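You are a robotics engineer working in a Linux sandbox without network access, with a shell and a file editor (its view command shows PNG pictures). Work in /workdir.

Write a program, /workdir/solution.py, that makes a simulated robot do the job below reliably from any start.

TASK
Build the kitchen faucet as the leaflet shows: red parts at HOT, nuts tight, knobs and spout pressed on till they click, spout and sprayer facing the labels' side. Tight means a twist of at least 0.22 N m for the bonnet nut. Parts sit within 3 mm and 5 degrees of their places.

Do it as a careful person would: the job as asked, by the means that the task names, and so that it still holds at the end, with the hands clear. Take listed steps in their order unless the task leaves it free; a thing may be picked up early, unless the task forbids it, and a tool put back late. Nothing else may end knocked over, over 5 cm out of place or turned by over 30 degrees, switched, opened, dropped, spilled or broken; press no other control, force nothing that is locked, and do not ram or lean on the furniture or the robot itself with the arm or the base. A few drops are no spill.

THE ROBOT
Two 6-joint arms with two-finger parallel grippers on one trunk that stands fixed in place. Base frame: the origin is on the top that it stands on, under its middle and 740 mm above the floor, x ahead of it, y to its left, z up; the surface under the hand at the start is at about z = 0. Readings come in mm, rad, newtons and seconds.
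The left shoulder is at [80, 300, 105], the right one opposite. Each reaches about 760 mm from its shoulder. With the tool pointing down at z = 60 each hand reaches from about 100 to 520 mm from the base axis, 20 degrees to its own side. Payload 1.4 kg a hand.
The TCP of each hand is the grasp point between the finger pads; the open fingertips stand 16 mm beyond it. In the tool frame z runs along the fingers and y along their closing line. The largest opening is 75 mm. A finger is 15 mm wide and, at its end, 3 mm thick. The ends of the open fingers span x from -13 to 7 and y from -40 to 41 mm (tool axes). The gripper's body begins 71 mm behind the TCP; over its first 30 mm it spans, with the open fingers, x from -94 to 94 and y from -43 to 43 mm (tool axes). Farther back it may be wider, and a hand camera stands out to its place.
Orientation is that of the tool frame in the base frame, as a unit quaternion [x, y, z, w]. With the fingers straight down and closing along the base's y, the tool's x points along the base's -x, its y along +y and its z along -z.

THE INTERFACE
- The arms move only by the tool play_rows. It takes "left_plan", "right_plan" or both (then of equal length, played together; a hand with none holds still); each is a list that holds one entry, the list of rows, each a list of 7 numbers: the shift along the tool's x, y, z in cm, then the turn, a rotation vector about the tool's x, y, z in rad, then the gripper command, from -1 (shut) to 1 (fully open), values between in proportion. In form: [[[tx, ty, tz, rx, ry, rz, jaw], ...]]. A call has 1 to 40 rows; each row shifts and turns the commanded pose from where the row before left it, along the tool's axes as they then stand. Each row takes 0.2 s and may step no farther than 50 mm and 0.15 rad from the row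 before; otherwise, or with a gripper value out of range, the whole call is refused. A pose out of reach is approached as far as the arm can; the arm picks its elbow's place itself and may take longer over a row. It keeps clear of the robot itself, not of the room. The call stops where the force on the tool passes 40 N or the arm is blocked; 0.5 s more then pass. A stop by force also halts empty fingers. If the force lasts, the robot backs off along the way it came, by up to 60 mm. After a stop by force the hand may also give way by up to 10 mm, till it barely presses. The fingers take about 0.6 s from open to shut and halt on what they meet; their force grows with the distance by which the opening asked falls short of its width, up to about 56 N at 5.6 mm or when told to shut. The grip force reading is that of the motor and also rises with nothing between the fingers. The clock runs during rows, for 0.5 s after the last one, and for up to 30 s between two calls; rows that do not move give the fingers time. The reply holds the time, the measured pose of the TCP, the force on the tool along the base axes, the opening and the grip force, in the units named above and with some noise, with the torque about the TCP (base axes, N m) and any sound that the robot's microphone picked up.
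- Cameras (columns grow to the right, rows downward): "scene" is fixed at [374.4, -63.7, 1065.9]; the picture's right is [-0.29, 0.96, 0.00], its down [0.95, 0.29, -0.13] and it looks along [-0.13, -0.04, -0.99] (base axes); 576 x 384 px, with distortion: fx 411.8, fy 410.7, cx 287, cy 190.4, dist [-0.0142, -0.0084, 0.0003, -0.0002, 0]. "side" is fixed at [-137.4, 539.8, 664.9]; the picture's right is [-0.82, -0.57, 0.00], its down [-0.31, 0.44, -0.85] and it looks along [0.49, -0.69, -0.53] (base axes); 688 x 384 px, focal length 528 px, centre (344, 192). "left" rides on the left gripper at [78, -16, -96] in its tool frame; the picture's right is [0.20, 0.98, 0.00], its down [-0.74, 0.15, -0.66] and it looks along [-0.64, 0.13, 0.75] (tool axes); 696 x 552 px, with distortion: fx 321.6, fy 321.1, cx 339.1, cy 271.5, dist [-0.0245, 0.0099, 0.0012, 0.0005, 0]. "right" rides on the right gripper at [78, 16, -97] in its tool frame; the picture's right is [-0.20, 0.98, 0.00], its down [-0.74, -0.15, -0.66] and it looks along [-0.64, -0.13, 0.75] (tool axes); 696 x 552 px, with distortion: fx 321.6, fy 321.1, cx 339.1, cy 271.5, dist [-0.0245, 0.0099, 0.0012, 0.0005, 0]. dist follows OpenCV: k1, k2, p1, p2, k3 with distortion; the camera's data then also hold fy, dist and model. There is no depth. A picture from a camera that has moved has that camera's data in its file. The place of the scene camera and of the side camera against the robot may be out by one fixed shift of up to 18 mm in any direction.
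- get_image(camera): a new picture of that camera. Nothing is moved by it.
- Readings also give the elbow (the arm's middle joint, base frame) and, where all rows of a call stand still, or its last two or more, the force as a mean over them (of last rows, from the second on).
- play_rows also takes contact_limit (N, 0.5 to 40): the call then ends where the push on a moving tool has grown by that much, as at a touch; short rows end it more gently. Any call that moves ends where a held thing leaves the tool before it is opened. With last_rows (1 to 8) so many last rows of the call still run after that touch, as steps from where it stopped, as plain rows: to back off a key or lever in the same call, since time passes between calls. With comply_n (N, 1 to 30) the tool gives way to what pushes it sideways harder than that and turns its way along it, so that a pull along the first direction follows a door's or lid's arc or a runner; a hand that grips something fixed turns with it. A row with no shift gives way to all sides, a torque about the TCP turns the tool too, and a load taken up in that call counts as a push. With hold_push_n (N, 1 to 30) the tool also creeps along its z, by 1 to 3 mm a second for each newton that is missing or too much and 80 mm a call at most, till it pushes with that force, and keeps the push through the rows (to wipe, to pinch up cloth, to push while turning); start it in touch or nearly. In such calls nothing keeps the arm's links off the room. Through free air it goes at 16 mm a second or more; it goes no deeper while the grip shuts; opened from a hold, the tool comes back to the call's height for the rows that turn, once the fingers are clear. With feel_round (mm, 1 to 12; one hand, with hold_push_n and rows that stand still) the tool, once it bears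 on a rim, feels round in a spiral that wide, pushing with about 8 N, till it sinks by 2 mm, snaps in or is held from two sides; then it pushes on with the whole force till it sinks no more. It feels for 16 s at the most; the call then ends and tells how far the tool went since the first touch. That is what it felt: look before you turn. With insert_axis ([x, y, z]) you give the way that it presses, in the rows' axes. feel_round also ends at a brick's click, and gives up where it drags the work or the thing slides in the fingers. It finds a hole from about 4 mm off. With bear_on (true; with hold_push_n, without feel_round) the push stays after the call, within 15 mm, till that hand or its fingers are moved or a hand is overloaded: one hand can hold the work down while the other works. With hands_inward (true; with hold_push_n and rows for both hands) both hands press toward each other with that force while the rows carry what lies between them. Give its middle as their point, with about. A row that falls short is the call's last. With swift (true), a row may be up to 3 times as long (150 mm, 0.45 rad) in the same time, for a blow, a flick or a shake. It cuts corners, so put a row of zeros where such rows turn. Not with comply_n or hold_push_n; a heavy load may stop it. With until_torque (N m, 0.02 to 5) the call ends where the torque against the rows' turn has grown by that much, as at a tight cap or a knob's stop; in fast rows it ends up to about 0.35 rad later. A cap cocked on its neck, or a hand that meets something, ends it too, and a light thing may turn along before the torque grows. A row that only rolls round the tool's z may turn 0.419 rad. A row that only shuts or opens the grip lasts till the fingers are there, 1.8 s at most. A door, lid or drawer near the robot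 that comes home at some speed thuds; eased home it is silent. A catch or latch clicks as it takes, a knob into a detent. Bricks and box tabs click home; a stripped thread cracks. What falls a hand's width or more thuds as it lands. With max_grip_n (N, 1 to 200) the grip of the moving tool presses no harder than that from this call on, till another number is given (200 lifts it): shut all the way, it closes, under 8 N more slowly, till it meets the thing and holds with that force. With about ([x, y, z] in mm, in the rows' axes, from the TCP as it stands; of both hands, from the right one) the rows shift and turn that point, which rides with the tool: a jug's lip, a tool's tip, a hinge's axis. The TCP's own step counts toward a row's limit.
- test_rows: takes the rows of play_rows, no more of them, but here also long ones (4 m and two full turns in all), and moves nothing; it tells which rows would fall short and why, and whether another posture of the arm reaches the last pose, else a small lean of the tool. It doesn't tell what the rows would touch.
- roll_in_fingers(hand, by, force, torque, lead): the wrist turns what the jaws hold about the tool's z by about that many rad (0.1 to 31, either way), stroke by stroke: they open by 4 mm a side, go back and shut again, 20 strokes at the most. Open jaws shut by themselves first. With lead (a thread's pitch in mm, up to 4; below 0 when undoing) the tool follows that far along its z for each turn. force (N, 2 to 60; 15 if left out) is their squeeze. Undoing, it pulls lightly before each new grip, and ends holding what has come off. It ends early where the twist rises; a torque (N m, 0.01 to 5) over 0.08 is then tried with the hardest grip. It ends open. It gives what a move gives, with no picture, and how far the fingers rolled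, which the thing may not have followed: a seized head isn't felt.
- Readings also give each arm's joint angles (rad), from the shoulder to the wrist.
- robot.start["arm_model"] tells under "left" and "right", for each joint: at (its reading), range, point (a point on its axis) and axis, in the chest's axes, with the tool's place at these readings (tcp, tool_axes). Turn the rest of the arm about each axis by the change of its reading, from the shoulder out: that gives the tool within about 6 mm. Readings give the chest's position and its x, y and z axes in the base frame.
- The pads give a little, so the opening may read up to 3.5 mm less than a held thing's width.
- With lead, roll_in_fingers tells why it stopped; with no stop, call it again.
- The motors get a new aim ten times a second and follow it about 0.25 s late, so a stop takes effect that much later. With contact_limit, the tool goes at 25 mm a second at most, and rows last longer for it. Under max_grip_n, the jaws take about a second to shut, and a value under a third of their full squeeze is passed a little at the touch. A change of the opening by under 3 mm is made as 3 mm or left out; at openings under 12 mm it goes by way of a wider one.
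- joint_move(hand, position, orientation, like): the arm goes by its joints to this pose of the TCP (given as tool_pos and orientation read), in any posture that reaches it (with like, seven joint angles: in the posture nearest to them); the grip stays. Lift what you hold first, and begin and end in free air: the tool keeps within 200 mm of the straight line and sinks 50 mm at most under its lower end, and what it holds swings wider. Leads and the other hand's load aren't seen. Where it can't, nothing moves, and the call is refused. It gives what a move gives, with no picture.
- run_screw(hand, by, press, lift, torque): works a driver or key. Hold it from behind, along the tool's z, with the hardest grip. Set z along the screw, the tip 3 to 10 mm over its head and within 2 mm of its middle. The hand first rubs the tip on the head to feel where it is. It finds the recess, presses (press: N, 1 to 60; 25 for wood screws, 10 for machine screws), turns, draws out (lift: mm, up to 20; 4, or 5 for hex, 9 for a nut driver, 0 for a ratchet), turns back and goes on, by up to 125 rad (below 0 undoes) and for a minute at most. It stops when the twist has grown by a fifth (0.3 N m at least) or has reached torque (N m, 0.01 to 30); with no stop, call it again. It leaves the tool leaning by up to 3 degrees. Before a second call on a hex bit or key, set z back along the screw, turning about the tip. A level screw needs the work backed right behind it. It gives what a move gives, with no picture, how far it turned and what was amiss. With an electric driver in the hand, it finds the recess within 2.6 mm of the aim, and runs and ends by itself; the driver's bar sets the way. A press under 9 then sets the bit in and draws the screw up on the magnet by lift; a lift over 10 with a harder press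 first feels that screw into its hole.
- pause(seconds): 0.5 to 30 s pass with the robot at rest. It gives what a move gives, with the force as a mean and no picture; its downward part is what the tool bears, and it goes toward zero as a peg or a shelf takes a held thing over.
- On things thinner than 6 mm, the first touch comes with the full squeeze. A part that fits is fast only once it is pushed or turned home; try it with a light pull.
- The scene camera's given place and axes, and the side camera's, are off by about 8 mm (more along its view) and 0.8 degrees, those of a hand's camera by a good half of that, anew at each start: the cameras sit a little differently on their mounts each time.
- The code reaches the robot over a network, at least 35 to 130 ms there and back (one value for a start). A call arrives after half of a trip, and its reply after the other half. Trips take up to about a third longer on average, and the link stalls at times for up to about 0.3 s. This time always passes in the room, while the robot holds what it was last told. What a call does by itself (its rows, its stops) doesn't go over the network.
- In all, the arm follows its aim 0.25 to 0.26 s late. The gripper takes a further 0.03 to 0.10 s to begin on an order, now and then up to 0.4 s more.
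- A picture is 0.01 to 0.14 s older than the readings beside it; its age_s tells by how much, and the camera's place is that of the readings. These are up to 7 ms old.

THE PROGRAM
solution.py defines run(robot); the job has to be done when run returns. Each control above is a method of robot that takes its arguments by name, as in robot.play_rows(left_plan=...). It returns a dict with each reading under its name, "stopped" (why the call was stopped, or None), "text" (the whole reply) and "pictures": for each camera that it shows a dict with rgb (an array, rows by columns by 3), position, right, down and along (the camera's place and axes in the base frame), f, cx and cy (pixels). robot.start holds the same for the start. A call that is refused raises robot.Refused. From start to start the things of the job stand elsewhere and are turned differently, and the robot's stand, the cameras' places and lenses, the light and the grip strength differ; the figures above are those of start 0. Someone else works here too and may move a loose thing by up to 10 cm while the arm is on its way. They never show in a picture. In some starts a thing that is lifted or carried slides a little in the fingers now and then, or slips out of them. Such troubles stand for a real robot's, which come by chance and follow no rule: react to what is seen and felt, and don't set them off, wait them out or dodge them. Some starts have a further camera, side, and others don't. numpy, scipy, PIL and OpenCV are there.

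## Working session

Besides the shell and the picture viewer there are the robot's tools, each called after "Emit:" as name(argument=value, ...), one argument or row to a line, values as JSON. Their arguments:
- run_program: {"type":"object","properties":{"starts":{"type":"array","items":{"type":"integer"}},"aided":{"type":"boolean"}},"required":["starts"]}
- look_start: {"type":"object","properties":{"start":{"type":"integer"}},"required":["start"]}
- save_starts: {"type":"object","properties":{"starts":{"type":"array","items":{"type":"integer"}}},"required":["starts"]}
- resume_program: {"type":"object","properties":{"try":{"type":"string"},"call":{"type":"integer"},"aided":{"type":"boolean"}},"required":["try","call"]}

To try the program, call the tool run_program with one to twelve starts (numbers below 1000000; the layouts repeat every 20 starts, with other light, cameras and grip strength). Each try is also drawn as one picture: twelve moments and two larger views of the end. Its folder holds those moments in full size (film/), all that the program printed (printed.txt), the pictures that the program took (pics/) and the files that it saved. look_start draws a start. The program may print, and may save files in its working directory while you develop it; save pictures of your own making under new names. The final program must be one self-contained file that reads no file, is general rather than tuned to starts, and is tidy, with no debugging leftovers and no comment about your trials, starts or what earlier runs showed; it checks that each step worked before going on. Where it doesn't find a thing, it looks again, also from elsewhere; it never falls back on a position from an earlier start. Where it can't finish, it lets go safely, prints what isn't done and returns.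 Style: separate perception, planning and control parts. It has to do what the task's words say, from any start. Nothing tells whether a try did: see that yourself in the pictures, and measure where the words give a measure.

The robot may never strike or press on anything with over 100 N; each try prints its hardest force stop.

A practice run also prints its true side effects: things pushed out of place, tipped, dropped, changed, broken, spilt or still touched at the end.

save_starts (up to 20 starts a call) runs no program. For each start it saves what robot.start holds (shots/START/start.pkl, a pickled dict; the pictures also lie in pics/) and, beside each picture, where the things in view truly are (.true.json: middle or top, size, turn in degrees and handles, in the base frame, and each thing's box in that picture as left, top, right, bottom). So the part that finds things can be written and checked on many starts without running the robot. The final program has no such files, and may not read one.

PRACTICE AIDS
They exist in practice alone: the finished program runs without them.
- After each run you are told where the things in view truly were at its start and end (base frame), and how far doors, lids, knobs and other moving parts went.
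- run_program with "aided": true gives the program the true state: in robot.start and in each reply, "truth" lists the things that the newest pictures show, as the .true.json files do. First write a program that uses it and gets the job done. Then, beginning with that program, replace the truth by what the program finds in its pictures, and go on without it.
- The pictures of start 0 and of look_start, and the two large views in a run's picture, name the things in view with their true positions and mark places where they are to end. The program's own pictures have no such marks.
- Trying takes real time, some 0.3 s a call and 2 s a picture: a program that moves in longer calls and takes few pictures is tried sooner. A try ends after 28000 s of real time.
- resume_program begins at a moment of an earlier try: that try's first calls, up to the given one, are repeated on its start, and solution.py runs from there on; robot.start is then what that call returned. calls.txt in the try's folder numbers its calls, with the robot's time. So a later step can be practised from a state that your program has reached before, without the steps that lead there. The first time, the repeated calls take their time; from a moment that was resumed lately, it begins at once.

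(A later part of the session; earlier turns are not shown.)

```bash
cd /workdir && cat src/00_head.py src/50_plan.py
```

```text
"""Builds the kitchen faucet with a two-armed robot.

Sections: geometry, the models of the kit and the robot, perception, planning, control, the job.
Lengths are in mm and angles in rad; a pose is a 4 x 4 matrix.
"""
import functools
from collections import namedtuple

import cv2
import numpy as np
from scipy import ndimage
from scipy.linalg import block_diag
from scipy.sparse.csgraph import dijkstra
from scipy.spatial import cKDTree
from scipy.spatial.transform import Rotation



# ======================================================================================
# Planning: free space, ways through it, and the choice of a hand and a grip
# ======================================================================================

def overview(hand, swing, yaw=35 * DEG, roll=110 * DEG):
    """A posture well above everything, with the camera looking down; the angles count toward the robot's middle."""
    inward = -SIDE[hand]
    return np.array([inward * swing, -10 * DEG, 85 * DEG, 85 * DEG, np.pi / 2 - inward * yaw, inward * roll])


def parked(hand):
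    return overview(hand, -105 * DEG)


def survey_postures(hand, number):
    """Where a hand looks from in a survey; every other survey looks from elsewhere. It ends parked."""
    outward, inward = ((30,), (40, 5, -30, -65)) if hand == "left" else ((-30, 10, 50), (30, -5, -40, -75))
    yaw, roll, offset = ((35, 110, 0), (45, 75, -17))[number % 2]
    return [overview(hand, (swing + offset) * DEG, sign * yaw * DEG, sign * roll * DEG)
            for sign, swings in ((-1, outward), (1, inward)) for swing in swings] + [parked(hand)]


def raised(hand, joints, heights):
    """Postures with the tool straight above where it is, leaning outward no more than the arm demands."""
    tool, axis = tool_pose(hand, joints), np.array([np.sin(joints[0]), -np.cos(joints[0]), 0])
    leans = [turn(axis * lean) @ tool[:3, :3] for lean in np.arange(0, 80, 3) * DEG]
    options = joints_for(hand, np.array([[pose(tool[:3, 3] + height * UP, lean) for lean in leans] for height in heights]))
    merits = np.minimum(joint_room(options), 0.05) - 0.001 * np.arange(len(leans))
    return [row[merit.argmax()] for row, merit in zip(options, merits) if merit.max() > -0.04] or [joints]


def hubs(joints):
    """Postures high over the table, at the swing and roll of the given one."""
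    return [np.r_[joints[0], np.array(middle) * DEG, joints[5]] for middle in ((8, 85, 60, 90), (-10, 85, 80, 90))]


class Space:
    """What stands in the way of one arm, as things are now and with the other arm parked."""
    FAR = 40.0

    def __init__(self, world, hand, without=()):
        self.world, self.hand = world, hand
        self.obstacles = [(KEEP_OUT, np.eye(4))] + [(thing.shape, inverse(world.frame(thing))) for thing in world.things
                                                    if thing.parent not in HANDS and thing not in without]
        self.other_arm = cKDTree(link_balls(OTHER[hand], parked(OTHER[hand]))[0])

    def rooms(self, joints, gap, load=None):
        """For each of many postures the room to each known obstacle, and to the clutter as it may be and likely is."""
        tools = self.world.tool(Posture(self.hand, joints))
        centres, radii = arm_balls(self.hand, joints, tools, gap)
        if load:
            centres = np.concatenate([centres, carry(tools @ self.world.seat(load), load.points)], 1)
            radii = np.r_[radii, np.full(len(load.points), 2.0)]
        distances = [shape.distance(carry(inward, centres), self.FAR + radii.max()) for shape, inward in self.obstacles]
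        distances += [centres[..., 2], self.other_arm.query(centres, distance_upper_bound=150)[0] - 50]
        shoulder, elbow = np.moveaxis(links(self.hand, joints)[0][:, :2, None], 1, 0)
        share = np.clip(np.sum((centres - shoulder) * (elbow - shoulder), -1, keepdims=True) / UPPER_ARM ** 2, 0, 1)
        distances.append(np.linalg.norm(centres - shoulder - share * (elbow - shoulder), axis=-1) - 50)
        distances[-1][:, :len(LINK_PLACES)] = np.inf
        rooms = np.minimum((np.array(distances + self.world.clutter.distances(centres)) - radii).min(2), self.FAR)
        return rooms[:-2], rooms[-2], rooms[-1]

    def crowding(self, joints, gap, scale, load=None):
        """For each of many postures how near it comes to things, fading over a scale in mm; and its least room."""
        known, possible, likely = self.rooms(joints, gap, load)
        rooms = np.vstack([known, np.maximum(possible, -scale) + 2 * scale, np.maximum(likely, -2 * scale)])
        return np.sum(np.exp(-rooms / scale), 0), known.min(0), likely

    def stroke_costs(self, tools, rise, gap, push=0.0, caution=1.0):
        """The cost of moving straight up and down over each of many poses of the tool; infinite where it can't be."""
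        def costs_of(some):
            joints = self.world.readings_for(self.hand, np.array([shift(z=height) @ some for height in np.linspace(0, rise, 3)]))
            pressing = joints[0] + give(self.hand, joints[0], -push * UP, np.zeros(3))
            reserve = np.minimum(joint_room(joints).min(0), joint_room(pressing) + 0.02)
            found, fine = np.full(len(some), np.inf), reserve > -0.005
            if fine.any():
                crowding, room, _ = (part.reshape(3, -1) for part in self.crowding(joints[:, fine].reshape(-1, 6), gap, 6.0))
                risky = (reserve[fine] < 0.03) | (room.min(0) < 1.5)
                total = crowding.max(0) + caution * np.exp(-reserve[fine] / 0.07) + 6 * risky
                found[fine] = np.where(room.min(0) > -2, total, np.inf)
            return found

        centres, radii = gripper_balls(self.hand, round(gap))
        costs, likely = np.full(tools.shape[:-2], np.inf), tools[..., 2, 2] < -0.15
        for centre, radius in zip(centres[radii > 12], radii[radii > 12]):
            likely &= tools[..., 2, :3] @ centre + tools[..., 2, 3] > radius - 2
        if likely.any():
            first, back = kinds(tools[likely].reshape(-1, 16))
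            batches = np.array_split(tools[likely][first], len(first) // 500 + 1)
            costs[likely] = np.concatenate([costs_of(batch) for batch in batches])[back]
        return costs

    def hidden(self, points, tools):
        """For each of many poses of the tool, the share of some points that things hide from the hand's camera."""
        eyes = np.repeat((tools @ CAMERA_MOUNT[self.hand])[:, :3, 3], len(points), 0)
        points = np.tile(points, (len(tools), 1))
        behind = [shape.hides(carry(inward, points), carry(inward, eyes)) for shape, inward in self.obstacles[1:]]
        return np.any(behind, 0).reshape(len(tools), -1).mean(1)

    def leg(self, start, end, gap):
        """The cost and the least room of going from one posture to another by the joints."""
        ends = carry(tool_pose(self.hand, np.linspace(start, end, 5)), np.array([[0, 0, 15], [90, 0, -100], [-90, 0, -90]]))
        length = np.linalg.norm(np.diff(ends, axis=0), axis=2).sum(0).max()
        crowding, room, likely = self.crowding(np.linspace(start, end, int(length / 20) + 3), gap, 9.0,
                                               self.world.held_by(self.hand))
        least = min(room[1:-1].min(), likely[1:-1].min() + 15)
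        return 40 + length * (1 + 25 * crowding.mean()) + 600 * np.exp(-least / 3), least

    def way_out(self, load):
        """The sideways shift over the table after which a held thing can be lifted without catching anywhere."""
        shifts = np.vstack([np.zeros(3), ring_of(10, 0, 5.3)[0], ring_of(20, 0, 10.5)[0]])
        stages = [(0.5, 0), (1, 0), (1, 10), (1, 20), (1, 35)]
        tools = np.array([[pose(share * way + height * UP) for way in shifts] for share, height in stages])
        joints = self.world.readings_for(self.hand, tools @ self.world.frame(self.hand))
        rooms = self.rooms(np.nan_to_num(joints).reshape(-1, 6), self.world.gaps[self.hand], load)[0]
        costs = np.exp(-rooms / 3).sum(0).reshape(len(stages), -1).sum(0) + 0.03 * np.linalg.norm(shifts, axis=1)
        return shifts[np.argmin(costs + 100 * (joint_room(joints[1]) < 0))]

    def route(self, goal, gap):
        """A way to a posture, as pairs of a posture and the least room on the way to it."""
        start, heights = self.world.joints(self.hand), (30, 65, 110, 170, 240)
        nodes = [start, goal] + [node for end in (start, goal) for node in raised(self.hand, end, heights) + hubs(end)]
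        places = tool_pose(self.hand, np.array(nodes))[:, :3, 3]
        costs, rooms = 40 + 2 * np.linalg.norm(places[:, None] - places, axis=2), {}
        while True:
            before, way = dijkstra(costs, indices=0, return_predecessors=True)[1], [1]
            while way[0]:
                way.insert(0, before[way[0]])
            legs = list(zip(way, way[1:]))
            if all(leg in rooms for leg in legs):
                return [(nodes[b], rooms[a, b]) for a, b in legs]
            for a, b in legs:
                if (a, b) not in rooms:
                    costs[a, b], rooms[a, b] = self.leg(nodes[a], nodes[b], gap)


Choice = namedtuple("Choice", "cost hand grip goal", defaults=(np.inf, None, None, None))
Goals = namedtuple("Goals", "parent frames costs", defaults=(0.0,))


def cheapest(choices):
    return min(choices, key=lambda choice: choice.cost, default=Choice())


class Planner:
    """Chooses hands, grips and places."""

    def __init__(self, world):
        self.world, self.shunned = world, []

    def taking_costs(self, hand, part, grips, frames, rise, push=0.0):
        """The cost of each grip on a part at one or many poses. Grips like one that failed cost more."""
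        tools = frames[..., None, :, :] @ grips.approaches
        costs = grips.costs[hand] + Space(self.world, hand, [part]).stroke_costs(tools, rise, part.opening, push)
        for tool in [tool for which, thing, tool in self.shunned if (which, thing) == (hand, part)]:
            costs += np.exp(-np.sum(((tools - tool) * [1, 1, 1, 0.02]) ** 2, (-2, -1)) / 0.3)
        return costs + 0.1 * np.linalg.norm((tools - self.world.frame(hand))[..., :3, :3], axis=(-2, -1)) ** 0.5

    def placing_costs(self, hand, part, tools, goals):
        """For each of the tool's poses on a part the cost of reaching each goal, in each lean that is allowed there."""
        leans = LEANS[:1] if goals.parent else part.leans
        tools = (self.world.frame(goals.parent) @ goals.frames)[:, None] @ tools[:, None, None] @ leans
        costs = Space(self.world, hand, [part]).stroke_costs(tools, part.clear, part.parting, caution=1 if part.stands else 4)
        return costs + np.reshape(goals.costs, (-1, 1)) + 1.5 * (np.arange(len(leans)) > 0)

    def carrying_costs(self, hand, part, grips, frames, goals):
        """The cost of each grip for taking a part from one or many poses to the handiest of the goals."""
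        costs = self.taking_costs(hand, part, grips, frames, part.rise) + (grips.fitting[hand] if goals.parent else 0.0)
        least, placing = np.min(np.atleast_2d(costs), 0), np.full(costs.shape[-1], np.inf)
        best = np.argsort(least)[:min(np.isfinite(least).sum(), 250)]
        if len(best):
            first, back = kinds(grips.tools[best].reshape(-1, 16) if part.symmetry else grips.tools[best, 2])
            placing[best] = self.placing_costs(hand, part, grips.tools[best[first]], goals).min((1, 2))[back]
        return costs + placing

    def carrying(self, part, goals):
        """The best way to take a part from where it is to one of the goals."""
        frame, choices = self.world.frame(part), []
        grips, points = part.grips_at(frame), carry(frame, part.points[:8])
        for hand in HANDS if grips.each else ():
            hidden = Space(self.world, hand, [part]).hidden(points, shift(z=30) @ frame @ grips.approaches)
            costs = self.carrying_costs(hand, part, grips, frame, goals) + 2 * hidden ** 2
            choices.append(Choice(costs.min(), hand, grips.each[costs.argmin()]))
        return cheapest(choices)

    def pressing(self, part):
        """The best way to hold a seated part for pressing it home: upright and near its axis."""
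        grips, frame = part.grips, self.world.frame(part)
        extra = np.sum((grips.tools[:, :2, 3] / 12) ** 2, 1) + lean_cost(np.arccos(-grips.tools[:, 2, 2]))
        return cheapest(Choice(cost, hand, grip) for hand in HANDS
                        for cost, grip in zip(self.taking_costs(hand, part, grips, frame, 12.0, PRESS) + extra, grips.each))

    def turning(self, part, frame, angle):
        """The best way to turn a seated part by as much of an angle as one stroke can; the goal is that much."""
        angles, choices = np.linspace(0, angle, int(np.ceil(abs(angle) / YAWS[1] - 0.01)) + 1), []
        for hand in HANDS:
            costs = self.taking_costs(hand, part, part.grips, frame @ np.array([spin(z=yaw) for yaw in angles]), 8.0)
            totals = np.maximum.accumulate(costs, 0)[1:] + 0.8 * angle / angles[1:, None]
            step, grip = np.unravel_index(totals.argmin(), totals.shape)
            choices.append(Choice(totals[step, grip], hand, part.grips.each[grip], angles[step + 1]))
        return cheapest(choices)

    def viewing(self, place, distance, eyes):
        """The best way to look at a place from nearby, and from elsewhere than some eyes; the goal is the tool's pose."""
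        angles, choices = lattice([YAWS, np.arange(0, 50, 10) * DEG]), []
        tools = np.array([pose(place, aim(yaw, pitch)) @ shift(z=-distance) for yaw, pitch in angles])
        for hand in HANDS:
            costs = Space(self.world, hand).stroke_costs(tools, 0.0, FULL_GAP) + lean_cost(angles[:, 1])
            for eye in eyes:
                costs += 3 * np.exp(-np.sum(((tools @ CAMERA_MOUNT[hand])[:, :3, 3] - eye) ** 2, 1) / 100 ** 2)
            choices.append(Choice(costs.min(), hand, None, tools[costs.argmin()]))
        return cheapest(choices)

    def table_spots(self, part, rest, near):
        """Free poses of a part on the table in one of its rests, by preference near a place."""
        yaws = np.arange(0, part.period(rest) or DEG, 45 * DEG)
        places = lattice([np.arange(120.0, 460, 20), np.arange(-300.0, 301, 20), yaws])
        frames = pose_array(places * [1, 1, 0], about_axis(2, places[:, 2])) @ resting(part.shape, rest)
        points = carry(frames, part.points[:30])
        rooms = [shape.distance(carry(inward, points), 70) for shape, inward in Space(self.world, HANDS[0], [part]).obstacles]
        rooms = np.min(rooms + self.world.clutter.distances(points), (0, 2))
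        merits = np.where(rooms > 15, rooms - 0.15 * np.linalg.norm(places[:, :2] - near, axis=1), -np.inf)
        return frames[spread_out(places, merits, [45, 45, 0.5], 4 + 4 * len(yaws))]

    def stopovers(self, part, goals):
        """Places on the table where a part can be taken anew, each with the cost of going on to one of the goals."""
        rests = [UPRIGHT] * part.stands + [rest for rest in part.rests if rest != UPSIDE_DOWN and not upright(self.world.frame(part))]
        frames, costs = [np.zeros((0, 4, 4))], [np.zeros(0)]
        for rest in rests:
            if len(spots := self.table_spots(part, rest, (240, 0))):
                grips = part.grips_at(spots[0])
                onward = np.min([self.carrying_costs(hand, part, grips, spots, goals) for hand in HANDS], (0, 2))
                frames.append((spots[np.isfinite(onward), None] @ part.turns).reshape(-1, 4, 4))
                costs.append(np.repeat(onward[np.isfinite(onward)], len(part.turns)))
        return Goals(None, np.vstack(frames), np.concatenate(costs))

    def holder_places(self, part, holder, holes, origins):
        """Poses of a part in free holes of the holder. The holder topples unless the part's middle lies over it, or
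        the part stands as it did in its own hole. Origins are the poses on the holder that parts were drawn from."""
        def overhang(frames):
            return holder.shape.distance(carry(frames, part.shape.middle[None])[:, 0] * [1, 1, 0] + UP, 60)

        frames = inverse(self.world.frame(holder)) @ np.array([hole @ spin(z=yaw) for hole in holes for yaw in YAWS])
        allowed = np.full(len(frames), 10.0)
        for owner, origin in origins.items():
            same = np.linalg.norm((frames - origin)[:, :2, 3], axis=1) < 25
            allowed[same] = max(overhang(origin[None])[0] + 2, 10) if owner is part else -np.inf
        points = carry(self.world.frame(holder) @ frames, part.points)
        rooms = [shape.distance(carry(inward, points)) for shape, inward in Space(self.world, HANDS[0], [part, holder]).obstacles]
        fine = (overhang(frames) < allowed) & (np.min(rooms, (0, 2)) > 8)
        return Goals(holder, frames, np.where(fine, 0.1 * np.maximum(overhang(frames), 0), np.inf))

    def resting_places(self, part):
        """Places on the table that are handy for a held part; those where it stands firm and upright are best."""
        frame, rests = self.world.frame(part), (UPRIGHT, *part.rests)
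        groups = [(self.table_spots(part, rest, frame[:2, 3])[:, None] @ part.turns).reshape(-1, 4, 4) for rest in rests]
        costs = np.repeat([4.0 * ((rest == UPRIGHT) != part.stands) for rest in rests], [len(group) for group in groups])
        return Goals(None, np.vstack(groups), costs + np.linalg.norm((np.vstack(groups) - frame)[:, :3], axis=(1, 2)) / 200)
```

```bash
cd /workdir && cat src/60_arm.py src/45_parts.py; cat lg; cat dev/dbg.py
```

```text
# ======================================================================================
# Control: one arm
# ======================================================================================

NO_FORCE = np.zeros(3)


class Mishap(Exception):
    """A step did not go as it should."""


def between(start, end, stride):
    """Poses on the straight way to the end, a row apart."""
    change = difference(end, start)
    count = int(np.ceil(max(np.linalg.norm(change[:3]) / stride, np.linalg.norm(change[3:]) / 0.14, 1e-6)))
    return [nudged(start, change * (k + 1) / count) for k in range(count)]


class Arm:
    """Turns true poses into rows, allowing for the joints' softness and friction, and keeps the world up to date."""
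    WIGGLE = np.outer([16, -13, 10, -7, 4, -2, 0], [1, 1, -1, 1, 1, 1]) * 1e-3
    DRAG = np.array([3, 6, 8, 7, 4, 3]) * 1e-3
    TOUCH = 7.0

    def __init__(self, robot, world, hand):
        self.robot, self.world, self.hand = robot, world, hand
        self.command, self.opening, self.reply = self.reading(), FULL_GAP, robot.start
        self.trim, self.borne, self.snapped, self.adrift = np.zeros(6), 0.0, False, True

    def reading(self):
        return tool_pose(self.hand, self.world.joints(self.hand))

    def pose(self):
        return self.world.frame(self.hand)

    def gap(self):
        return self.world.gaps[self.hand]

    def holds(self, part):
        return -6 < self.gap() - part.width < 10

    def biased(self, joints, force=NO_FORCE):
        """The angles to ask for, so that the joints rest at these, bearing the load and pressing it with a force."""
        load = self.world.held_by(self.hand)
        seat, middle = (self.world.seat(load), load.shape.middle) if load else (np.eye(4), np.zeros(3))
        return (joints + self.trim + give(self.hand, joints, self.borne * UP, carry(seat, middle))
                + give(self.hand, joints, force, seat[:3, 3]))

    def miss(self, target):
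        return self.readings_for(target) - self.world.joints(self.hand)

    def readings_for(self, targets):
        joints = self.world.readings_for(self.hand, targets)
        if not np.isfinite(joints).all():
            raise Mishap("a pose is out of reach")
        return joints

    def aims(self, joints):
        """The poses to command for one or many sets of joint angles."""
        return tool_pose(self.hand, np.clip(joints, JOINT_LOW + 0.002, JOINT_HIGH - 0.002))

    def call(self, control, **arguments):
        try:
            self.reply = control(**arguments)
        except self.robot.Refused as refusal:
            raise Mishap(f"a move was refused: {refusal}") from refusal
        self.world.read(self.reply)
        self.snapped |= "snap" in self.reply["text"]
        self.adrift = self.adrift or bool(self.reply["stopped"]) or "out of reach" in self.reply["text"]
        return self.reply["text"]

    def play(self, poses, **options):
        """Sends commanded poses as rows. Tells whether they ran to the end, and not into a limit that was asked for."""
        jaw = float(np.clip(2 * self.opening / FULL_GAP - 1, -1, 1))
        poses = [step for a, b in zip([self.command, *poses], poses) for step in between(a, b, 48.0)]
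        for first in range(0, len(poses), 40):
            way = [self.command] + poses[first:first + 40]
            steps = [inverse(a) @ b for a, b in zip(way, way[1:])]
            rows = [[*map(float, step[:3, 3] / 10), *map(float, turn_vector(step[:3, :3])), jaw] for step in steps]
            text = self.call(self.robot.play_rows, **{self.hand + "_plan": [rows]}, **options)
            self.command = way[-1]
            if "on the row's line" in text:
                passed = [p for a, b in zip(way, way[1:]) for p in between(a, b, 0.25)]
                self.command = min(passed, key=lambda p: np.linalg.norm((p - self.reading())[:3, 3]))
            elif self.reply["stopped"]:
                self.command = self.reading()
            if self.reply["stopped"]:
                if "asked" not in text:
                    raise Mishap(self.reply["stopped"])
                return False
        return True

    def anchor(self):
        """After a stop of either arm the commanded pose is known only roughly; a joint move to the spot sets it anew."""
        if self.adrift:
            here, self.adrift = self.aims(self.biased(self.world.joints(self.hand))), False
            self.call(self.robot.joint_move, hand=self.hand, position=here[:3, 3].tolist(),
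                      orientation=Rotation.from_matrix(here[:3, :3]).as_quat().tolist(),
                      like=list(self.reply[self.hand + "_joint angles"]))
            self.command = here

    def follow(self, postures, strides=None):
        """Goes through postures by the joints, starting and ending each leg gently."""
        self.trim = np.zeros(6)
        self.anchor()
        ends, poses = [joints_for(self.hand, self.command)] + [self.biased(joints) for joints in postures], []
        for start, end, stride in zip(ends, ends[1:], strides or [45.0] * len(postures)):
            fine = tool_pose(self.hand, np.linspace(start, end, 21))
            steps = np.array([difference(b, a) for a, b in zip(fine, fine[1:])])
            rows = 20 * np.max([np.linalg.norm(steps[:, :3], axis=1), 320 * np.linalg.norm(steps[:, 3:], axis=1)]) / stride
            paces = np.cumsum([0.5] + [1.0] * max(0, int(np.ceil(rows - 0.75))) + [0.25])
            poses += list(self.aims(start + np.outer(paces / paces[-1], end - start)))
        self.play(poses)
        self.adrift |= np.allclose(postures[-1], parked(self.hand))

    def trace(self, targets, force=NO_FORCE, **options):
        """Goes through true poses, a row each, leading the joints against their friction."""
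        joints = self.readings_for(np.array(targets))
        moves = joints - np.vstack([self.world.joints(self.hand), joints[:-1]])
        leads = self.DRAG * np.clip(moves * min(len(joints), 5) / 0.02, -1, 1)
        return self.play(list(self.aims(self.biased(joints, force) + leads)), **options)

    def line(self, target, stride=15.0, force=NO_FORCE, **options):
        return self.trace(between(self.pose(), target, stride), force, **options)

    def drag(self, way):
        """Slides the held thing over the table; tells whether it came. Under an edge it jams unless the wrist is led."""
        target = pose(way) @ self.pose()
        for pull in (0, 4, 6, 9, 13):
            self.line(target, 4.0, pull * unit(way))
            self.bear_down(0.0)
            if (target - self.pose())[:3, 3] @ unit(way) < 4:
                return True
        return False

    def feel_to(self, target, slack=2.5):
        """Goes straight toward a true pose until something is in the way; gives the distance that is left."""
        left, arrived = np.inf, False
        while True:
            if arrived:
                farther = self.aims(joints_for(self.hand, self.command) + 0.8 * self.miss(target))
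                self.play(between(self.command, farther, 8.0), contact_limit=self.TOUCH)
            else:
                arrived = self.line(target, 8.0, contact_limit=self.TOUCH)
            before, left = left, np.linalg.norm((self.pose() - target)[:3, 3])
            if left < slack or before - left < 1:
                return left

    def settle(self, target, tolerance=1.0):
        """Comes to rest at a true pose in free air. A fading wiggle frees the joints from their friction."""
        for number in range(3):
            self.anchor()
            if np.linalg.norm(difference(self.pose(), target) * [1, 1, 0.4, 50, 50, 50]) < tolerance:
                break
            self.play(list(self.aims(self.biased(self.readings_for(target)) + self.WIGGLE)))
            miss = self.miss(target)
            if number == 0 and np.abs(miss).max() > 0.012:
                self.adrift = True
            else:
                self.trim = np.clip(self.trim + 0.8 * miss - 0.5 * np.clip(miss, -0.004, 0.004), -0.012, 0.012)

    def bear_down(self, push):
        """Stays where it is and pushes straight down; with no push, it takes the strain off the joints."""
        self.trim = np.zeros(6)
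        self.play(between(self.command, self.aims(self.biased(self.world.joints(self.hand), -push * UP)), 8.0))

    def set_opening(self, opening, force=200.0):
        self.opening = opening
        self.play([self.command], max_grip_n=force)
        if opening:
            self.anchor()

    def picture(self):
        return self.robot.get_image(camera=self.hand)["pictures"][self.hand]

    def look(self):
        return self.world.view(self.hand, self.picture())


# ======================================================================================
# Planning: what the leaflet asks of each part, and how it can be held
# ======================================================================================

YAWS = np.arange(0, 360, 15) * DEG
PITCHES = np.array([-15, 0, 10, 20, 30, 38, 46]) * DEG
BOTH_WAYS = np.array([0.0, np.pi])
PRESS = 32.0
LEANS = np.array([spin(y=angle * DEG) for angle in (0, -9, 9)])

Grip = namedtuple("Grip", "tool aside cost fitting wider", defaults=(0.0, 0.0))


class Grips:
    """Ways to hold a part, each with a cost for either hand, and a further one for fitting the part while held so."""

    def __init__(self, grips):
        self.each, self.tools = grips, np.reshape([grip.tool for grip in grips], (-1, 4, 4))
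        self.approaches = np.reshape([grip.tool @ shift(y=grip.aside) for grip in grips], (-1, 4, 4))
        self.costs, self.fitting = (dict(zip(HANDS, np.reshape([np.broadcast_to(grip[k], 2) for grip in grips], (-1, 2)).T))
                                    for k in (2, 3))


def lean_cost(pitch):
    """A load or a push straight down bends the wrist least when the tool leans by 10 degrees."""
    return 0.35 * ((pitch - 10 * DEG) / (25 * DEG)) ** 2


def level_grips(place, depth, yaws=YAWS, aside=0.0, cost=0.0, pitches=PITCHES):
    """Grips that close level, and reach by a depth past a place on a part. The open jaws come down a little aside."""
    found = []
    for pitch in pitches:
        rise = max(0.0, depth * (np.cos(pitch) - 1) + FINGER_TIP[0] * abs(np.sin(pitch)))
        found += [Grip(pose(place + rise * UP, aim(yaw, pitch)) @ shift(z=depth - FINGER_TIP[2]), aside, cost + lean_cost(pitch))
                  for yaw in yaws]
    return found


def plate_grips():
    return [grip for y in np.arange(-75, 76, 25) for aside, height in ((0, 14), (-7.5, 19), (7.5, 19))
            for grip in level_grips(np.array([0, y, height]), 9, BOTH_WAYS + np.pi / 2, aside, (y / 60) ** 2 + abs(aside) / 8)]


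def cartridge_grips():
    """The hand's camera tells a cartridge's yaw best when the lugs stick out to both sides."""
    return [grip for yaw in YAWS for grip in level_grips(42 * UP, 9, [yaw], cost=np.sin(yaw) ** 2)]


def leaning_grips(place, axis, depth, cost):
    """Grips across a round bar that lies in the x-z plane, with the tool leaning out of that plane."""
    found = []
    for pitch, yaw in lattice([np.arange(10, 55, 10) * DEG, [yaw for yaw in YAWS[::2] if abs(np.sin(yaw)) > 0.1]]):
        z = aim(yaw, pitch)[:, 2]
        across = np.cross(z, axis)
        for y in (unit(across), -unit(across)) if np.linalg.norm(across) > 0.4 else ():
            tool = pose(place, np.c_[np.cross(y, z), y, z]) @ shift(z=depth - FINGER_TIP[2])
            found.append(Grip(tool, 0.0, cost + lean_cost(pitch)))
    return found


def grips_all_round(bar, depths, steepest, step):
    """Grips across the z axis of a frame on a part, from all sides, and up to so many degrees from along that axis."""
    pitches = np.arange(-steepest, steepest + 1, step) * DEG
    return [Grip(bar @ grip.tool, 0.0, 0.5 + 0.2 * (max(depths) - depth))
            for depth in depths for grip in level_grips(np.zeros(3), depth, pitches=pitches)]


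def clean_grips(shape, width, grips, up=UP):
    """Those of the grips that touch the shape with the pads alone, and that the open jaws can come down to."""
    tools, fine = np.reshape([grip.tool for grip in grips], (-1, 4, 4)), True
    for hand in HANDS:
        for gap, height, least in ((2, 0, -0.3), (22, 0, 5), (22, 15, 5), (22, 30, 5)):
            centres, radii = gripper_balls(hand, width + gap)
            fine = fine & ((shape.distance(carry(pose(height * up) @ tools, centres), 40) - radii).min(1) > least)
    return [grip for grip, keep in zip(grips, fine) if keep]


def unseen(shape, width, tool):
    """For each hand, the share of a held shape's lower end that its camera can't see."""
    shares = []
    for hand in HANDS:
        camera, (centres, radii) = tool @ CAMERA_MOUNT[hand], gripper_balls(hand, width)
        eye = camera[:3, 3]
        points = lattice([(0, 0), (0,), (0, 15, 30, 45)]) + np.repeat([[-14], [14]], 4, 0) * unit(np.cross(UP, eye))
        local, rays = carry(inverse(camera), points), carry(inverse(tool), np.linspace(points, eye, 60)[:45])
        behind = (np.linalg.norm(rays[:, :, None] - centres, axis=3) < radii + 2).any((0, 2))
        outside = np.any(np.abs(local[:, :2]) > local[:, 2:] * [1.0, 0.8], 1)
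        shares.append(np.mean(behind | outside | shape.hides(points, eye, 0.5)))
    return np.array(shares)


def spout_grips():
    found = []
    for angle in np.arange(15, 100, 15) * DEG:
        place, axis = arc_point(angle), np.array([-np.sin(angle), 0, np.cos(angle)])
        found += level_grips(place, 14, BOTH_WAYS, cost=0.4 * angle) + leaning_grips(place, axis, 14, 0.4 * angle + 0.3)
    return [grip._replace(cost=grip.cost + 2 * unseen(SPOUT, 18, grip.tool)) for grip in clean_grips(SPOUT, 18, found)]


def sprayer_grips():
    on_head = leaning_grips(carry(SPRAYER_HEAD, -15 * UP), SPRAYER_HEAD[:3, 2], 9, 1.5)
    return level_grips(95 * UP, 12, BOTH_WAYS) + clean_grips(SPRAYER, 32, on_head)


Falls = namedtuple("Falls", "rests bars depths steepest step")
Bar = namedtuple("Bar", "frame wider", defaults=(0.0,))


def round_falls(height, depths, top):
    """A round part may land any way up; it is held at a height, or as far from its top."""
    return Falls(ANY_WAY_UP, [Bar(shift(z=height)), Bar(shift(z=top - height) @ spin(x=np.pi))], depths, 90, 6)


CARTRIDGE_FALLS = Falls([ON_SIDE], [Bar(shift(z=43)), Bar(shift(z=10), wider=7.6)], (3, 6), 132, 6)
SPRAYER_FALLS = Falls(FLAT, [Bar(shift(z=46))], (6, 10), 132, 6)
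SPOUT_FALLS = Falls(FLAT, [Bar(shift(z=70)), Bar(shift(z=95)),
                           *[Bar(pose(arc_point(angle)) @ spin(y=-angle)) for angle in np.arange(0, 2.2, 0.5)]], (6, 12), 130, 10)


class Part(Thing):
    """A loose thing with a seat on the body. The fit is close from entry mm above the seat; a skirt reaches lower."""
    SIZE_DOUBT = 0.01

    def __init__(self, name, shape, symmetry, seat, entry, width, newtons, grips, falls, stands=True, skirt=0.0):
        super().__init__(name, shape, symmetry)
        self.seat, self.entry, self.width, self.weight, self.stands = seat, entry, width, newtons, stands
        self.grips, self.falls, self.clear = Grips(grips), falls, entry + skirt + 8
        self.rests, self.most_tilt = (falls.rests, np.pi) if falls else ((), 50 * DEG)
        self.leans = LEANS if falls and stands else LEANS[:1]
        self.opening, self.parting = min(width + 22, FULL_GAP), width + 10
        self.rise = 20.0 if stands else self.clear
        self.turns = np.array([spin(z=yaw) for yaw in (np.arange(0, 2 * np.pi - 1e-6, symmetry) if symmetry else YAWS)])

    def grips_at(self, frame):
        """The usual grips while the part is upright; else those on its bars that come from above."""
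        if upright(frame) or not self.falls:
            return self.grips
        up, found = frame[2, :3], []
        for bar, wider in self.falls.bars:
            grips = [grip for grip in grips_all_round(bar, *self.falls[2:])
                     if up @ grip.tool[:3, 2] < -np.cos(55 * DEG) and abs(up @ grip.tool[:3, 1]) < 0.5]
            found += [grip._replace(fitting=np.inf if wider else self.fitting(grip.tool), wider=wider)
                      for grip in clean_grips(self.shape, round(self.width + wider), grips, up)]
        return Grips(found)

    def fitting(self, tool):
        """How hard the part is to fit in a grip: the tool should be steep, and its camera see the part's lower end."""
        lean = np.arccos(np.clip(-tool[2, 2], -1, 1))
        if lean > 80 * DEG:
            return np.inf
        return lean_cost(lean) + (2 * (tool[2, 0] > 0.35) if self.stands else 3 * unseen(self.shape, round(self.width), tool))


class Kit:
    """All the things of the job, with the parts in the leaflet's order."""
    NUT_TRAVEL, SNAP_TRAVEL = 5.7, 2.0

    def __init__(self):
        self.body, self.holder = Thing("body", BODY), Thing("holder", HOLDER, np.pi)
        self.plate = Part("deck plate", PLATE, np.pi, shift(z=44.7), 11.0, 53.5, 1.3, plate_grips(), None, skirt=22.3)
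        self.cartridges = [Part(f"{colour} cartridge", cartridge(colour), np.pi, shift(y=y, z=52.7), 25.3, 11.5, 0.3,
                                cartridge_grips(), CARTRIDGE_FALLS) for colour, y in VALVE_Y.items()]
        self.nuts = [Part("bonnet nut", NUT, 0, shift(y=y, z=76.5), 20.5, 33.6, 0.6, level_grips(7 * UP, 4),
                          round_falls(7, [4], 11.5), skirt=9.0) for y in VALVE_Y.values()]
        self.knobs = [Part(f"{colour} knob", knob(colour), 0, shift(y=y, z=90.0), 16.0, 45.6, 0.5, level_grips(18 * UP, 10),
                           round_falls(18, [10], 35.5)) for colour, y in VALVE_Y.items()]
        self.ring = Part("spout ring", RING, 0, shift(z=70.0), 8.0, 42.2, 0.3, level_grips(7.5 * UP, 4.5),
                         round_falls(7.5, [4.5], 14.6))
        self.spout = Part("spout", SPOUT, 2 * np.pi, shift(z=55.5), 22.5, 18.2, 1.5, spout_grips(), SPOUT_FALLS, stands=False)
        self.sprayer = Part("side sprayer", SPRAYER, 2 * np.pi, shift(y=GUIDE_Y, z=29.6), 28.4, 29.0, 1.0,
                            sprayer_grips(), SPRAYER_FALLS, stands=False)
        self.keyed = [*self.cartridges, self.sprayer]
        self.parts = [self.plate, *self.cartridges, *self.nuts, *self.knobs, self.ring, self.spout, self.sprayer]
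#!/usr/bin/env python3
import sys,re,glob
d=glob.glob('/workdir/runs/'+sys.argv[1])[0];a,b=int(sys.argv[2]),int(sys.argv[3]);fl=' '.join(sys.argv[4:])
for l in open(d+'/log.txt'):
    m=re.match(r'\[(\d+) (\d+)s\]\s*(.*)',l)
    if not m or not a<=int(m[1])<=b: continue
    t=m[3]
    if 'e' in fl and not re.match(r'!!|STEP|MISS|find|RIM|tight|way_out|>>.*(limit|left the|heard|short|block)',t): continue
    if re.match('route|settled|bear 0|yaw|stock',t) and not any(k in fl and t.startswith(w) for k,w in dict(r='route',t='settled',b='bear',y='yaw',k='stock').items()): continue
    if t.startswith('see'):
        if 's' not in fl: continue
        t=re.sub(r'(\w+ )?(\w{3})\w* ([\d.]+)/[\d.]+ ([\d.]+)mm ([\d.]+)d',lambda m:f'{m[2]} {m[3][1:]} {m[4]}/{m[5]}',t)
    t=t.replace('the force on the tool changed by as much as was asked; the commanded pose now lies on the row\'s line, as far along as the tool got','touch').replace('; the commanded pose is now the measured one','').replace('stopped in ','').replace(' hand)',')')
    print(m[1],t[:(400 if 'w' in fl else 170)])
"""dev instrumentation of lib"""
from hx import *
import traceback
LOG=open('log.txt','w');CUR={}
def log(*a): print(f"[{CUR['R'].n} {CUR['R'].last['clock']:.0f}s]",*a,file=LOG,flush=True)
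def f1(v): return '['+' '.join('%.1f'%x for x in v)+']'
def pitch_of(T): return round(np.arccos(-T[2,2])/DEG)
class Rec2(Rec):
    def __getattr__(s,name):
        if name.startswith('__') or name=='r': raise AttributeError(name)
        def f(**k):
            r=getattr(s.r,name)(**k);s.n+=1
            if r.get('truth'): s.truth=r['truth']
            if name!='get_image':
                s.last=r;e=extra(r)
                if e: log('  >>',' | '.join(e)[:260])
            return r
        return f
def wrap_(cls,name,after=None,before=None):
    o=getattr(cls,name)
    def f(s,*a,**k):
        b=before(s,*a,**k) if before else None
        r=o(s,*a,**k)
        if after: after(s,r,b,*a,**k)
        return r
    setattr(cls,name,f)
FITS=[]
def m_before(W,v,t,*a,**k): return inverse(W.frame(v.posture.hand))@W.frame(t)
def m_after(W,r,b,v,t,*a,**k):
    F=inverse(W.frame(v.posture.hand))@W.frame(t);d=difference(F,b);FITS.append((t,f'{t.name} {r.support:.2f}/{r.share:.1f} {np.linalg.norm(d[:3]):.1f}mm {np.linalg.norm(d[3:])/DEG:.1f}d'))
wrap_(World,'measure',m_after,m_before)
_watch=Handler.watch
def watch(s,arm,focus=None):
    FITS.clear();look=arm.look;got=[]
    arm.look=lambda:(got.append(look()),got[0])[1]
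    try: return _watch(s,arm,focus)
    finally:
        del arm.look
        log('   see',arm.hand[0],'; '.join(x for _,x in FITS))
        if got: overlay(s.world,got[0],[t for t in dict.fromkeys(t for t,_ in FITS) if t in s.world.things],'o%04d.jpg'%CUR['R'].n)
Handler.watch=watch
def stock(s,r,b,views):
    log('stock',' | '.join(f'{t.name} {f1(s.world.frame(t)[:2,3])} {heading(s.world.frame(t))/DEG:.0f}' for t in s.world.things if t.parent is None))
    miss=[t.name for t in [s.kit.body,s.kit.holder]+s.kit.parts if t not in s.world.things]
    if miss: log('MISSING',miss)
wrap_(Finder,'take_stock',stock)
MER=[]
wrap_(Finder,'find',lambda s,r,b,t,*a:log('  find',t.name,round(r,2),*([f1(s.world.middle(t)),'tilt %.0f'%(tilt(s.world.frame(t))/DEG)] if r else []),'%.0fs'%(time.time()-b)) if r<.5 or t in s.doubted else None,lambda *a:time.time())
wrap_(Planner,'carrying',lambda s,r,b,part,g:log('  plan',part.name,'->',getattr(g.parent,'name','table'),r.hand,'%.1f'%r.cost,'%.0fs'%(time.time()-b)) if r.cost>5 or not upright(s.world.frame(part)) else None,lambda *a:time.time())
wrap_(Handler,'set_down',lambda s,r,b,arm,part,g:log('  down',part.name,f1(r[:3,3]),'tilt %.0f'%(tilt(r)/DEG),'is %.0f'%(tilt(s.world.frame(part))/DEG),'pitch',pitch_of(arm.pose())))
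def reached(s,r,b,part,plan,place=None):
    arm,c=r;T=(place() if place else s.world.frame(part))@c.grip.tool@shift(y=c.grip.aside);log(' reached',part.name,arm.hand,'cost %.1f'%c.cost,'pitch',pitch_of(T),'head %.0f'%(wrap(heading(T)+np.pi)/DEG),'lean %.0f'%(np.arctan2(-c.grip.tool[2,0],-c.grip.tool[2,2])/DEG),f1(c.grip.tool[:3,3]),'goal',c.goal,'miss',f1(difference(arm.pose(),T)[:3]))
wrap_(Handler,'reach',reached)
wrap_(Handler,'close_on',lambda s,r,b,arm,part,*a:log('  gap',arm.gap(),arm.reply[arm.hand+'_finger_force']))
def felt(a,r,b,T,*x,**k):
    d=difference(a.pose(),T);log('  felt',f1(d[:3]),f1(d[3:]/DEG),'F',a.reply[a.hand+'_force'])
wrap_(Arm,'feel_to',felt)
def settled(a,r,b,T,*x):
    if CUR['R'].n>b: d=difference(a.pose(),T);log('  settled x%d'%(CUR['R'].n-b),f1(d[:3]),f1(d[3:]/DEG))
wrap_(Arm,'settle',settled,lambda *a:CUR['R'].n)
wrap_(Arm,'bear_down',lambda a,r,b,p:log('  bear %.0f'%p,'moved',f1(difference(a.pose(),b)[:3]),f1(difference(a.pose(),b)[3:]/DEG),'F',a.reply[a.hand+'_force'],'T',a.reply[a.hand+'_wrist_torque']),lambda a,p:a.pose())
_lg=Handler.let_go
def let_go(s,arm,part,*a):
    _lg(s,arm,part,*a)
    if part.parent: log(' left',part.name,f1(np.array(s.offset(part))/[1,1,DEG,DEG]))
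Handler.let_go=let_go
def _print(*a): log('!!',*a);SAID.append(' '.join(map(str,a))[:110])
SAID=[];wrap_(Handler,'draw_out',lambda s,r,b,arm,part:log('  drawn',r,'holder',f1(difference(s.world.frame(s.kit.holder),b)/[1,1,1,DEG,DEG,DEG]),arm.reply[arm.hand+'_force']),lambda s,*a:s.world.frame(s.kit.holder))
lib.print=_print
def routed(s,r,b,goal,gap):
    who=[];q=s.world.joints(s.hand);names=['stand']+[t.name for t in s.world.things if t.parent not in HANDS]+['table','other arm','own arm','maybe','clutter']
    for node,room in r:
        if room<5:
            k,p,l=s.rooms(np.linspace(q,node,14),gap,s.world.held_by(s.hand));m=np.vstack([k,p*0+40,l+15])[:,1:-1];i=np.unravel_index(m.argmin(),m.shape);who.append('%s@%d'%(names[i[0]],i[1]))
        q=node
    log('  route' if not who else '  tight',s.hand[0],[round(float(x[1])) for x in r],*who)
wrap_(Space,'route',routed)
wrap_(Space,'way_out',lambda s,r,b,*a:log('  way_out',f1(r)) if r.any() else None)
wrap_(Placing,'entered',lambda s,r,b:log('  entered' if r else '  RIM',s.part.name,f1(b),'->',f1(s.offset())),lambda s:s.offset())
def truth_of(name):
    return [t for t in (CUR['R'].truth or []) if t['name']==name]
def yawed(W,r,b,v,t):
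    m=np.array(W.last_merits);tr=truth_of(t.name)
    log('   yaw',t.name,'was %.0f now %.0f'%(b/DEG,heading(W.frame(t))/DEG),'true',[round(x['yaw']+90) for x in tr],' '.join('%.0f'%x for x in (m-np.median(m))[::1 if len(m)<40 else 2]))
wrap_(World,'better_yaw',yawed,lambda W,v,t:heading(W.frame(t)))
def traced(a,r,b,T,push=0,**k):
    if 'until_torque' in k: log('  stroke',len(T),'rows ->',r,'turned %.1f'%(difference(a.pose(),b)[5]/DEG),'F',a.reply[a.hand+'_force'],'T',a.reply[a.hand+'_wrist_torque'],'gap',a.gap())
wrap_(Arm,'trace',traced,lambda a,*x,**k:a.pose())
LAG=open('lag.pkl','wb')
def played(a,r,b,poses,**k):
    h=a.hand;pickle.dump(dict(n=CUR['R'].n,hand=h,q0=b[0],c0=b[1],q=a.world.joints(h).copy(),c=joints_for(h,a.command),way=joints_for(h,np.array(poses)),trim=a.trim.copy(),borne=a.borne,k=k,ok=r,F=a.reply[h+'_force'],T=a.reply[h+'_wrist_torque'],by=sys._getframe(2).f_code.co_name,held=getattr(a.world.held_by(h),'name',None)),LAG);LAG.flush()
import sys
wrap_(Arm,'play',played,lambda a,*x,**k:(a.world.joints(a.hand).copy(),joints_for(a.hand,a.command)))
def checkpoint(B,i):
    R=CUR['R'];B.planner.shunned=[]
    for a in B.arms.values(): a.robot=None
    pickle.dump((R.n,i,B),open(f'ck{i:02d}.pkl','wb'))
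    for a in B.arms.values(): a.robot=R
DROPS=set()
_sd=Handler.set_down
def leaky(B,arm,part,goals):
    """practice: let the part go early on its way, once"""
    if part in DROPS:
        DROPS.discard(part);R=CUR['R']
        class Leak:
            Refused=R.Refused
            def joint_move(s,**a): return R.joint_move(**a)
            def play_rows(s,**a):
                rows=a[arm.hand+'_plan'][0];n=int(CUR['rng'].integers(0,max(1,min(10,len(rows)-3))));arm.robot=R
                arm.opening=min(part.width+9,75);log('DROP',part.name,'row',n,'of',len(rows));del rows[n+3:]
                for r in rows[n:]: r[6]=2*arm.opening/75-1
                arm.call(R.play_rows,**a);arm.adrift=True;arm.anchor();raise Mishap('practice drop')
        arm.robot=Leak()
    return _sd(B,arm,part,goals)
Handler.set_down=leaky
def drive(robot,ck=None,stop=99,drops=(),only=None,seed=0):
    i0=0
    if ck:
        from fallen import rebuild
        n,i0,B=pickle.load(open(ck,'rb'));R=CUR['R']=Rec2(robot,n);B=rebuild(B)
        for a in B.arms.values(): a.robot=R
    else: R=CUR['R']=Rec2(robot);B=Builder(R)
    CUR['rng']=np.random.default_rng(seed+int(os.getcwd().split('start')[-1].split('_')[0]));steps=B.steps();failed=[]
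    DROPS.update(steps[i][1] for i in drops)
    try:
        for i,(step,part) in list(enumerate(steps))[i0:stop]:
            if only and i not in only or any(abs(part.seat[1,3]-steps[j][1].seat[1,3])<1 and (j>0 and j!=11) for j in failed): continue
            checkpoint(B,i);log('STEP',i,step.__name__,part.name)
            if not B.attempt(step,part):
                failed.append(i)
                if not drops: break
                B.clear_away()
        B.clear_away();print(f'FAILED at {failed}' if failed else 'DONE','surveys',B.surveys,'|',' | '.join(x for x in SAID if 'practice' not in x)[:900])
    except Exception as e:
        log(traceback.format_exc()[-1500:]);print('CRASH',repr(e),' | '.join(SAID)[:500])
    return B
```

```bash
cd /workdir && for s in 415 419 414; do echo "== $s"; cat runs/040_start$s/printed.txt | head -20; ./lg 040_start$s 0 9999 e | cut -c1-170 | head -70; done; cat solution.py
```

```text
== 415
0.0:0.02 -0.0:0.09 -0.2:0.12 -0.4:0.15 -1.0:0.18 -1.4:0.28 -1.8:0.34 -2.4:0.36 -3.0:0.37 -3.5:0.39 -3.8:0.42 -4.2:0.49 -4.9:0.53 again side sprayer: the side sprayer can't be set down as it is held | again side sprayer: the side sprayer can't be set down as it is held | again side sprayer: the side sprayer can't be set down as it is held | again side sprayer: the side sprayer can't be set down as it is held | again side sprayer: stopped in row 1 (right hand): the held thing left the tool; the commanded pose is now the | seat deck plate: the deck plate is stuck, or slid in the fingers
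0 STEP again spout
60 RIM spout [-1.1 -3.0 24.6] -> [-0.3 -3.3 22.9]
74 STEP again spout
105 STEP again side sprayer
118 !! again side sprayer: the side sprayer can't be set down as it is held
140 !! again side sprayer: the side sprayer can't be set down as it is held
164 !! again side sprayer: the side sprayer can't be set down as it is held
186 !! again side sprayer: the side sprayer can't be set down as it is held
191 >> row 1 (right): the held thing left the tool
191 !! again side sprayer: row 1 (right): the held thing left the tool
228 find side sprayer 0.53 [389.3 -317.7 14.2] tilt 80 15s
231 find side sprayer 0.55 [389.3 -319.1 13.8] tilt 80 19s
233 find side sprayer 0.56 [388.6 -318.5 14.1] tilt 80 22s
233 tight r [18, 17, -4] spout@8
255 STEP seat deck plate
273 !! seat deck plate: the deck plate is stuck, or slid in the fingers
323 way_out [10.0 0.0 0.0]
343 STEP seat red cartridge
403 STEP seat bonnet nut
434 STEP tighten bonnet nut
482 STEP twist bonnet nut
== 419
-0.0:0.08 0.0:0.13 -0.0:0.21 -0.1:0.19 -0.6:0.30 -1.0:0.31 -1.6:0.33 -2.3:0.37 -2.6:0.38 -3.2:0.39 -3.7:0.44 -4.3:0.43 -4.9:0.45 again spout: the spout has left the fingers | again spout: stopped in row 1 (right hand): the held thing left the tool; the commanded pose is now the measur | again side sprayer: the fingers met something at the side sprayer
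0 STEP again spout
33 find holder 0.36 [232.5 -464.7 14.7] tilt 0 2s
33 find blue cartridge 0.46 [175.8 -54.9 26.6] tilt 0 2s
33 find side sprayer 0.38 [179.9 -446.6 65.6] tilt 0 7s
67 STEP again spout
98 find side sprayer 0.47 [179.4 -445.5 73.0] tilt 1 11s
112 !! again spout: the spout has left the fingers
113 >> row 1 (right): the held thing left the tool
113 !! again spout: row 1 (right): the held thing left the tool
151 find spout 0.38 [301.4 -434.9 23.2] tilt 73 12s
151 find side sprayer 0.6 [178.0 -444.8 65.6] tilt 0 11s
154 find spout 0.4 [303.7 -435.1 20.2] tilt 70 11s
156 find spout 0.41 [302.8 -435.7 23.0] tilt 71 12s
164 way_out [-8.7 -5.0 0.0]
187 STEP again side sprayer
218 find holder 0.0 1s
218 find spout 0.0 12s
218 find side sprayer 0.48 [177.6 -444.4 66.1] tilt 1 19s
218 MISSING ['holder', 'spout']
221 find side sprayer 0.49 [177.6 -445.5 66.7] tilt 0 12s
223 find side sprayer 0.49 [177.5 -445.8 66.6] tilt 0 11s
230 !! again side sprayer: the fingers met something at the side sprayer
267 find spout 0.39 [261.5 -431.2 99.4] tilt 1 12s
300 STEP seat deck plate
307 way_out [-10.0 0.0 0.0]
327 STEP seat red cartridge
383 STEP seat bonnet nut
410 STEP tighten bonnet nut
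458 STEP twist bonnet nut
== 414
0.0:-0.02 -0.2:0.02 -0.3:0.14 -0.5:0.14 -0.9:0.24 -1.1:0.29 -1.8:0.31 -2.4:0.28 -3.2:0.28 -3.8:0.26 -4.7:0.24 -5.8:0.17 -6.5:0.27 again spout: the spout is not where it was | again spout: the spout is not where it was | seat bonnet nut: stopped in row 4 (right hand): the held thing left the tool; the commanded pose is now the me
0 STEP again spout
33 find side sprayer 0.47 [299.8 -441.6 59.2] tilt 0 7s
56 RIM spout [-3.9 -1.8 24.3] -> [-3.7 -2.0 22.8]
72 STEP again spout
102 !! again spout: the spout is not where it was
137 find spout 0.5 [353.6 -349.8 99.0] tilt 1 10s
140 find spout 0.48 [352.9 -349.6 99.9] tilt 1 12s
142 find spout 0.5 [353.5 -349.7 99.8] tilt 1 15s
171 !! again spout: the spout is not where it was
208 find spout 0.55 [353.6 -348.5 98.7] tilt 1 20s
211 find spout 0.48 [353.5 -348.7 99.8] tilt 1 19s
213 find spout 0.51 [353.8 -349.0 99.6] tilt 1 17s
237 RIM spout [-7.2 -3.7 26.4] -> [-7.2 -3.7 26.4]
249 RIM spout [-4.2 -0.4 17.0] -> [-6.0 0.1 21.7]
351 STEP again side sprayer
382 STEP seat deck plate
439 STEP seat red cartridge
515 STEP seat bonnet nut
527 >> row 4 (right): the held thing left the tool
527 !! seat bonnet nut: row 4 (right): the held thing left the tool
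566 find bonnet nut 0.85 [92.2 40.6 5.7] tilt 0 8s
570 find bonnet nut 0.84 [92.2 40.5 5.8] tilt 0 10s
575 find bonnet nut 0.83 [92.6 40.6 5.8] tilt 0 10s
600 STEP tighten bonnet nut
651 STEP twist bonnet nut
import sys; sys.path.insert(0,'/workdir/dev')
from dbg import *
def run(robot):
    R=CUR['R']=Rec2(robot);B=Builder(R);kit=B.kit;out=[]
    def again(part):
        goals=Goals(kit.body, part.seat @ np.array([spin(z=yaw) for yaw in YAWS]), (YAWS > 0) + 0.3 * np.abs(wrap(YAWS)))
        arm=B.pick_up(part,goals);B.put_away(arm,part)
    def twist(nut):
        axis=lambda:B.world.frame(kit.body)@nut.seat@shift(z=1.5-kit.NUT_TRAVEL)
        arm,c=B.reach(nut,lambda:B.planner.turning(nut,axis(),-60*DEG),axis);B.close_on(arm,nut,c.grip)
        start=arm.pose();base=arm.command;A=axis();rows=[]
        for k in range(0,13):
            P=A@spin(z=-0.012*k)@inverse(A)@start;cmd=arm.aims(joints_for(arm.hand,base)+arm.readings_for(P)-arm.readings_for(start))
            arm.play([cmd,cmd,cmd,cmd]);rows.append('%.1f:%.2f'%(difference(arm.pose(),start)[5]/DEG,arm.reply[arm.hand+'_wrist_torque'][2]))
        out.append(' '.join(rows));B.leave(arm,nut)
    try:
        for step,part in [(again,kit.spout),(again,kit.spout),(again,kit.sprayer),(B.seat,kit.plate),(B.seat,kit.cartridges[0]),(B.seat,kit.nuts[0]),(B.tighten,kit.nuts[0]),(twist,kit.nuts[0])]:
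            if step==B.seat and part is kit.nuts[0] and part.seat[1,3]<0: B.attempt(B.seat,kit.cartridges[1])
            log('STEP',step.__name__,part.name);B.attempt(step,part)
        B.clear_away()
    except Exception as e: log(traceback.format_exc()[-1500:]);print('CRASH',repr(e))
    print(*out,' | '.join(SAID)[:600])
```

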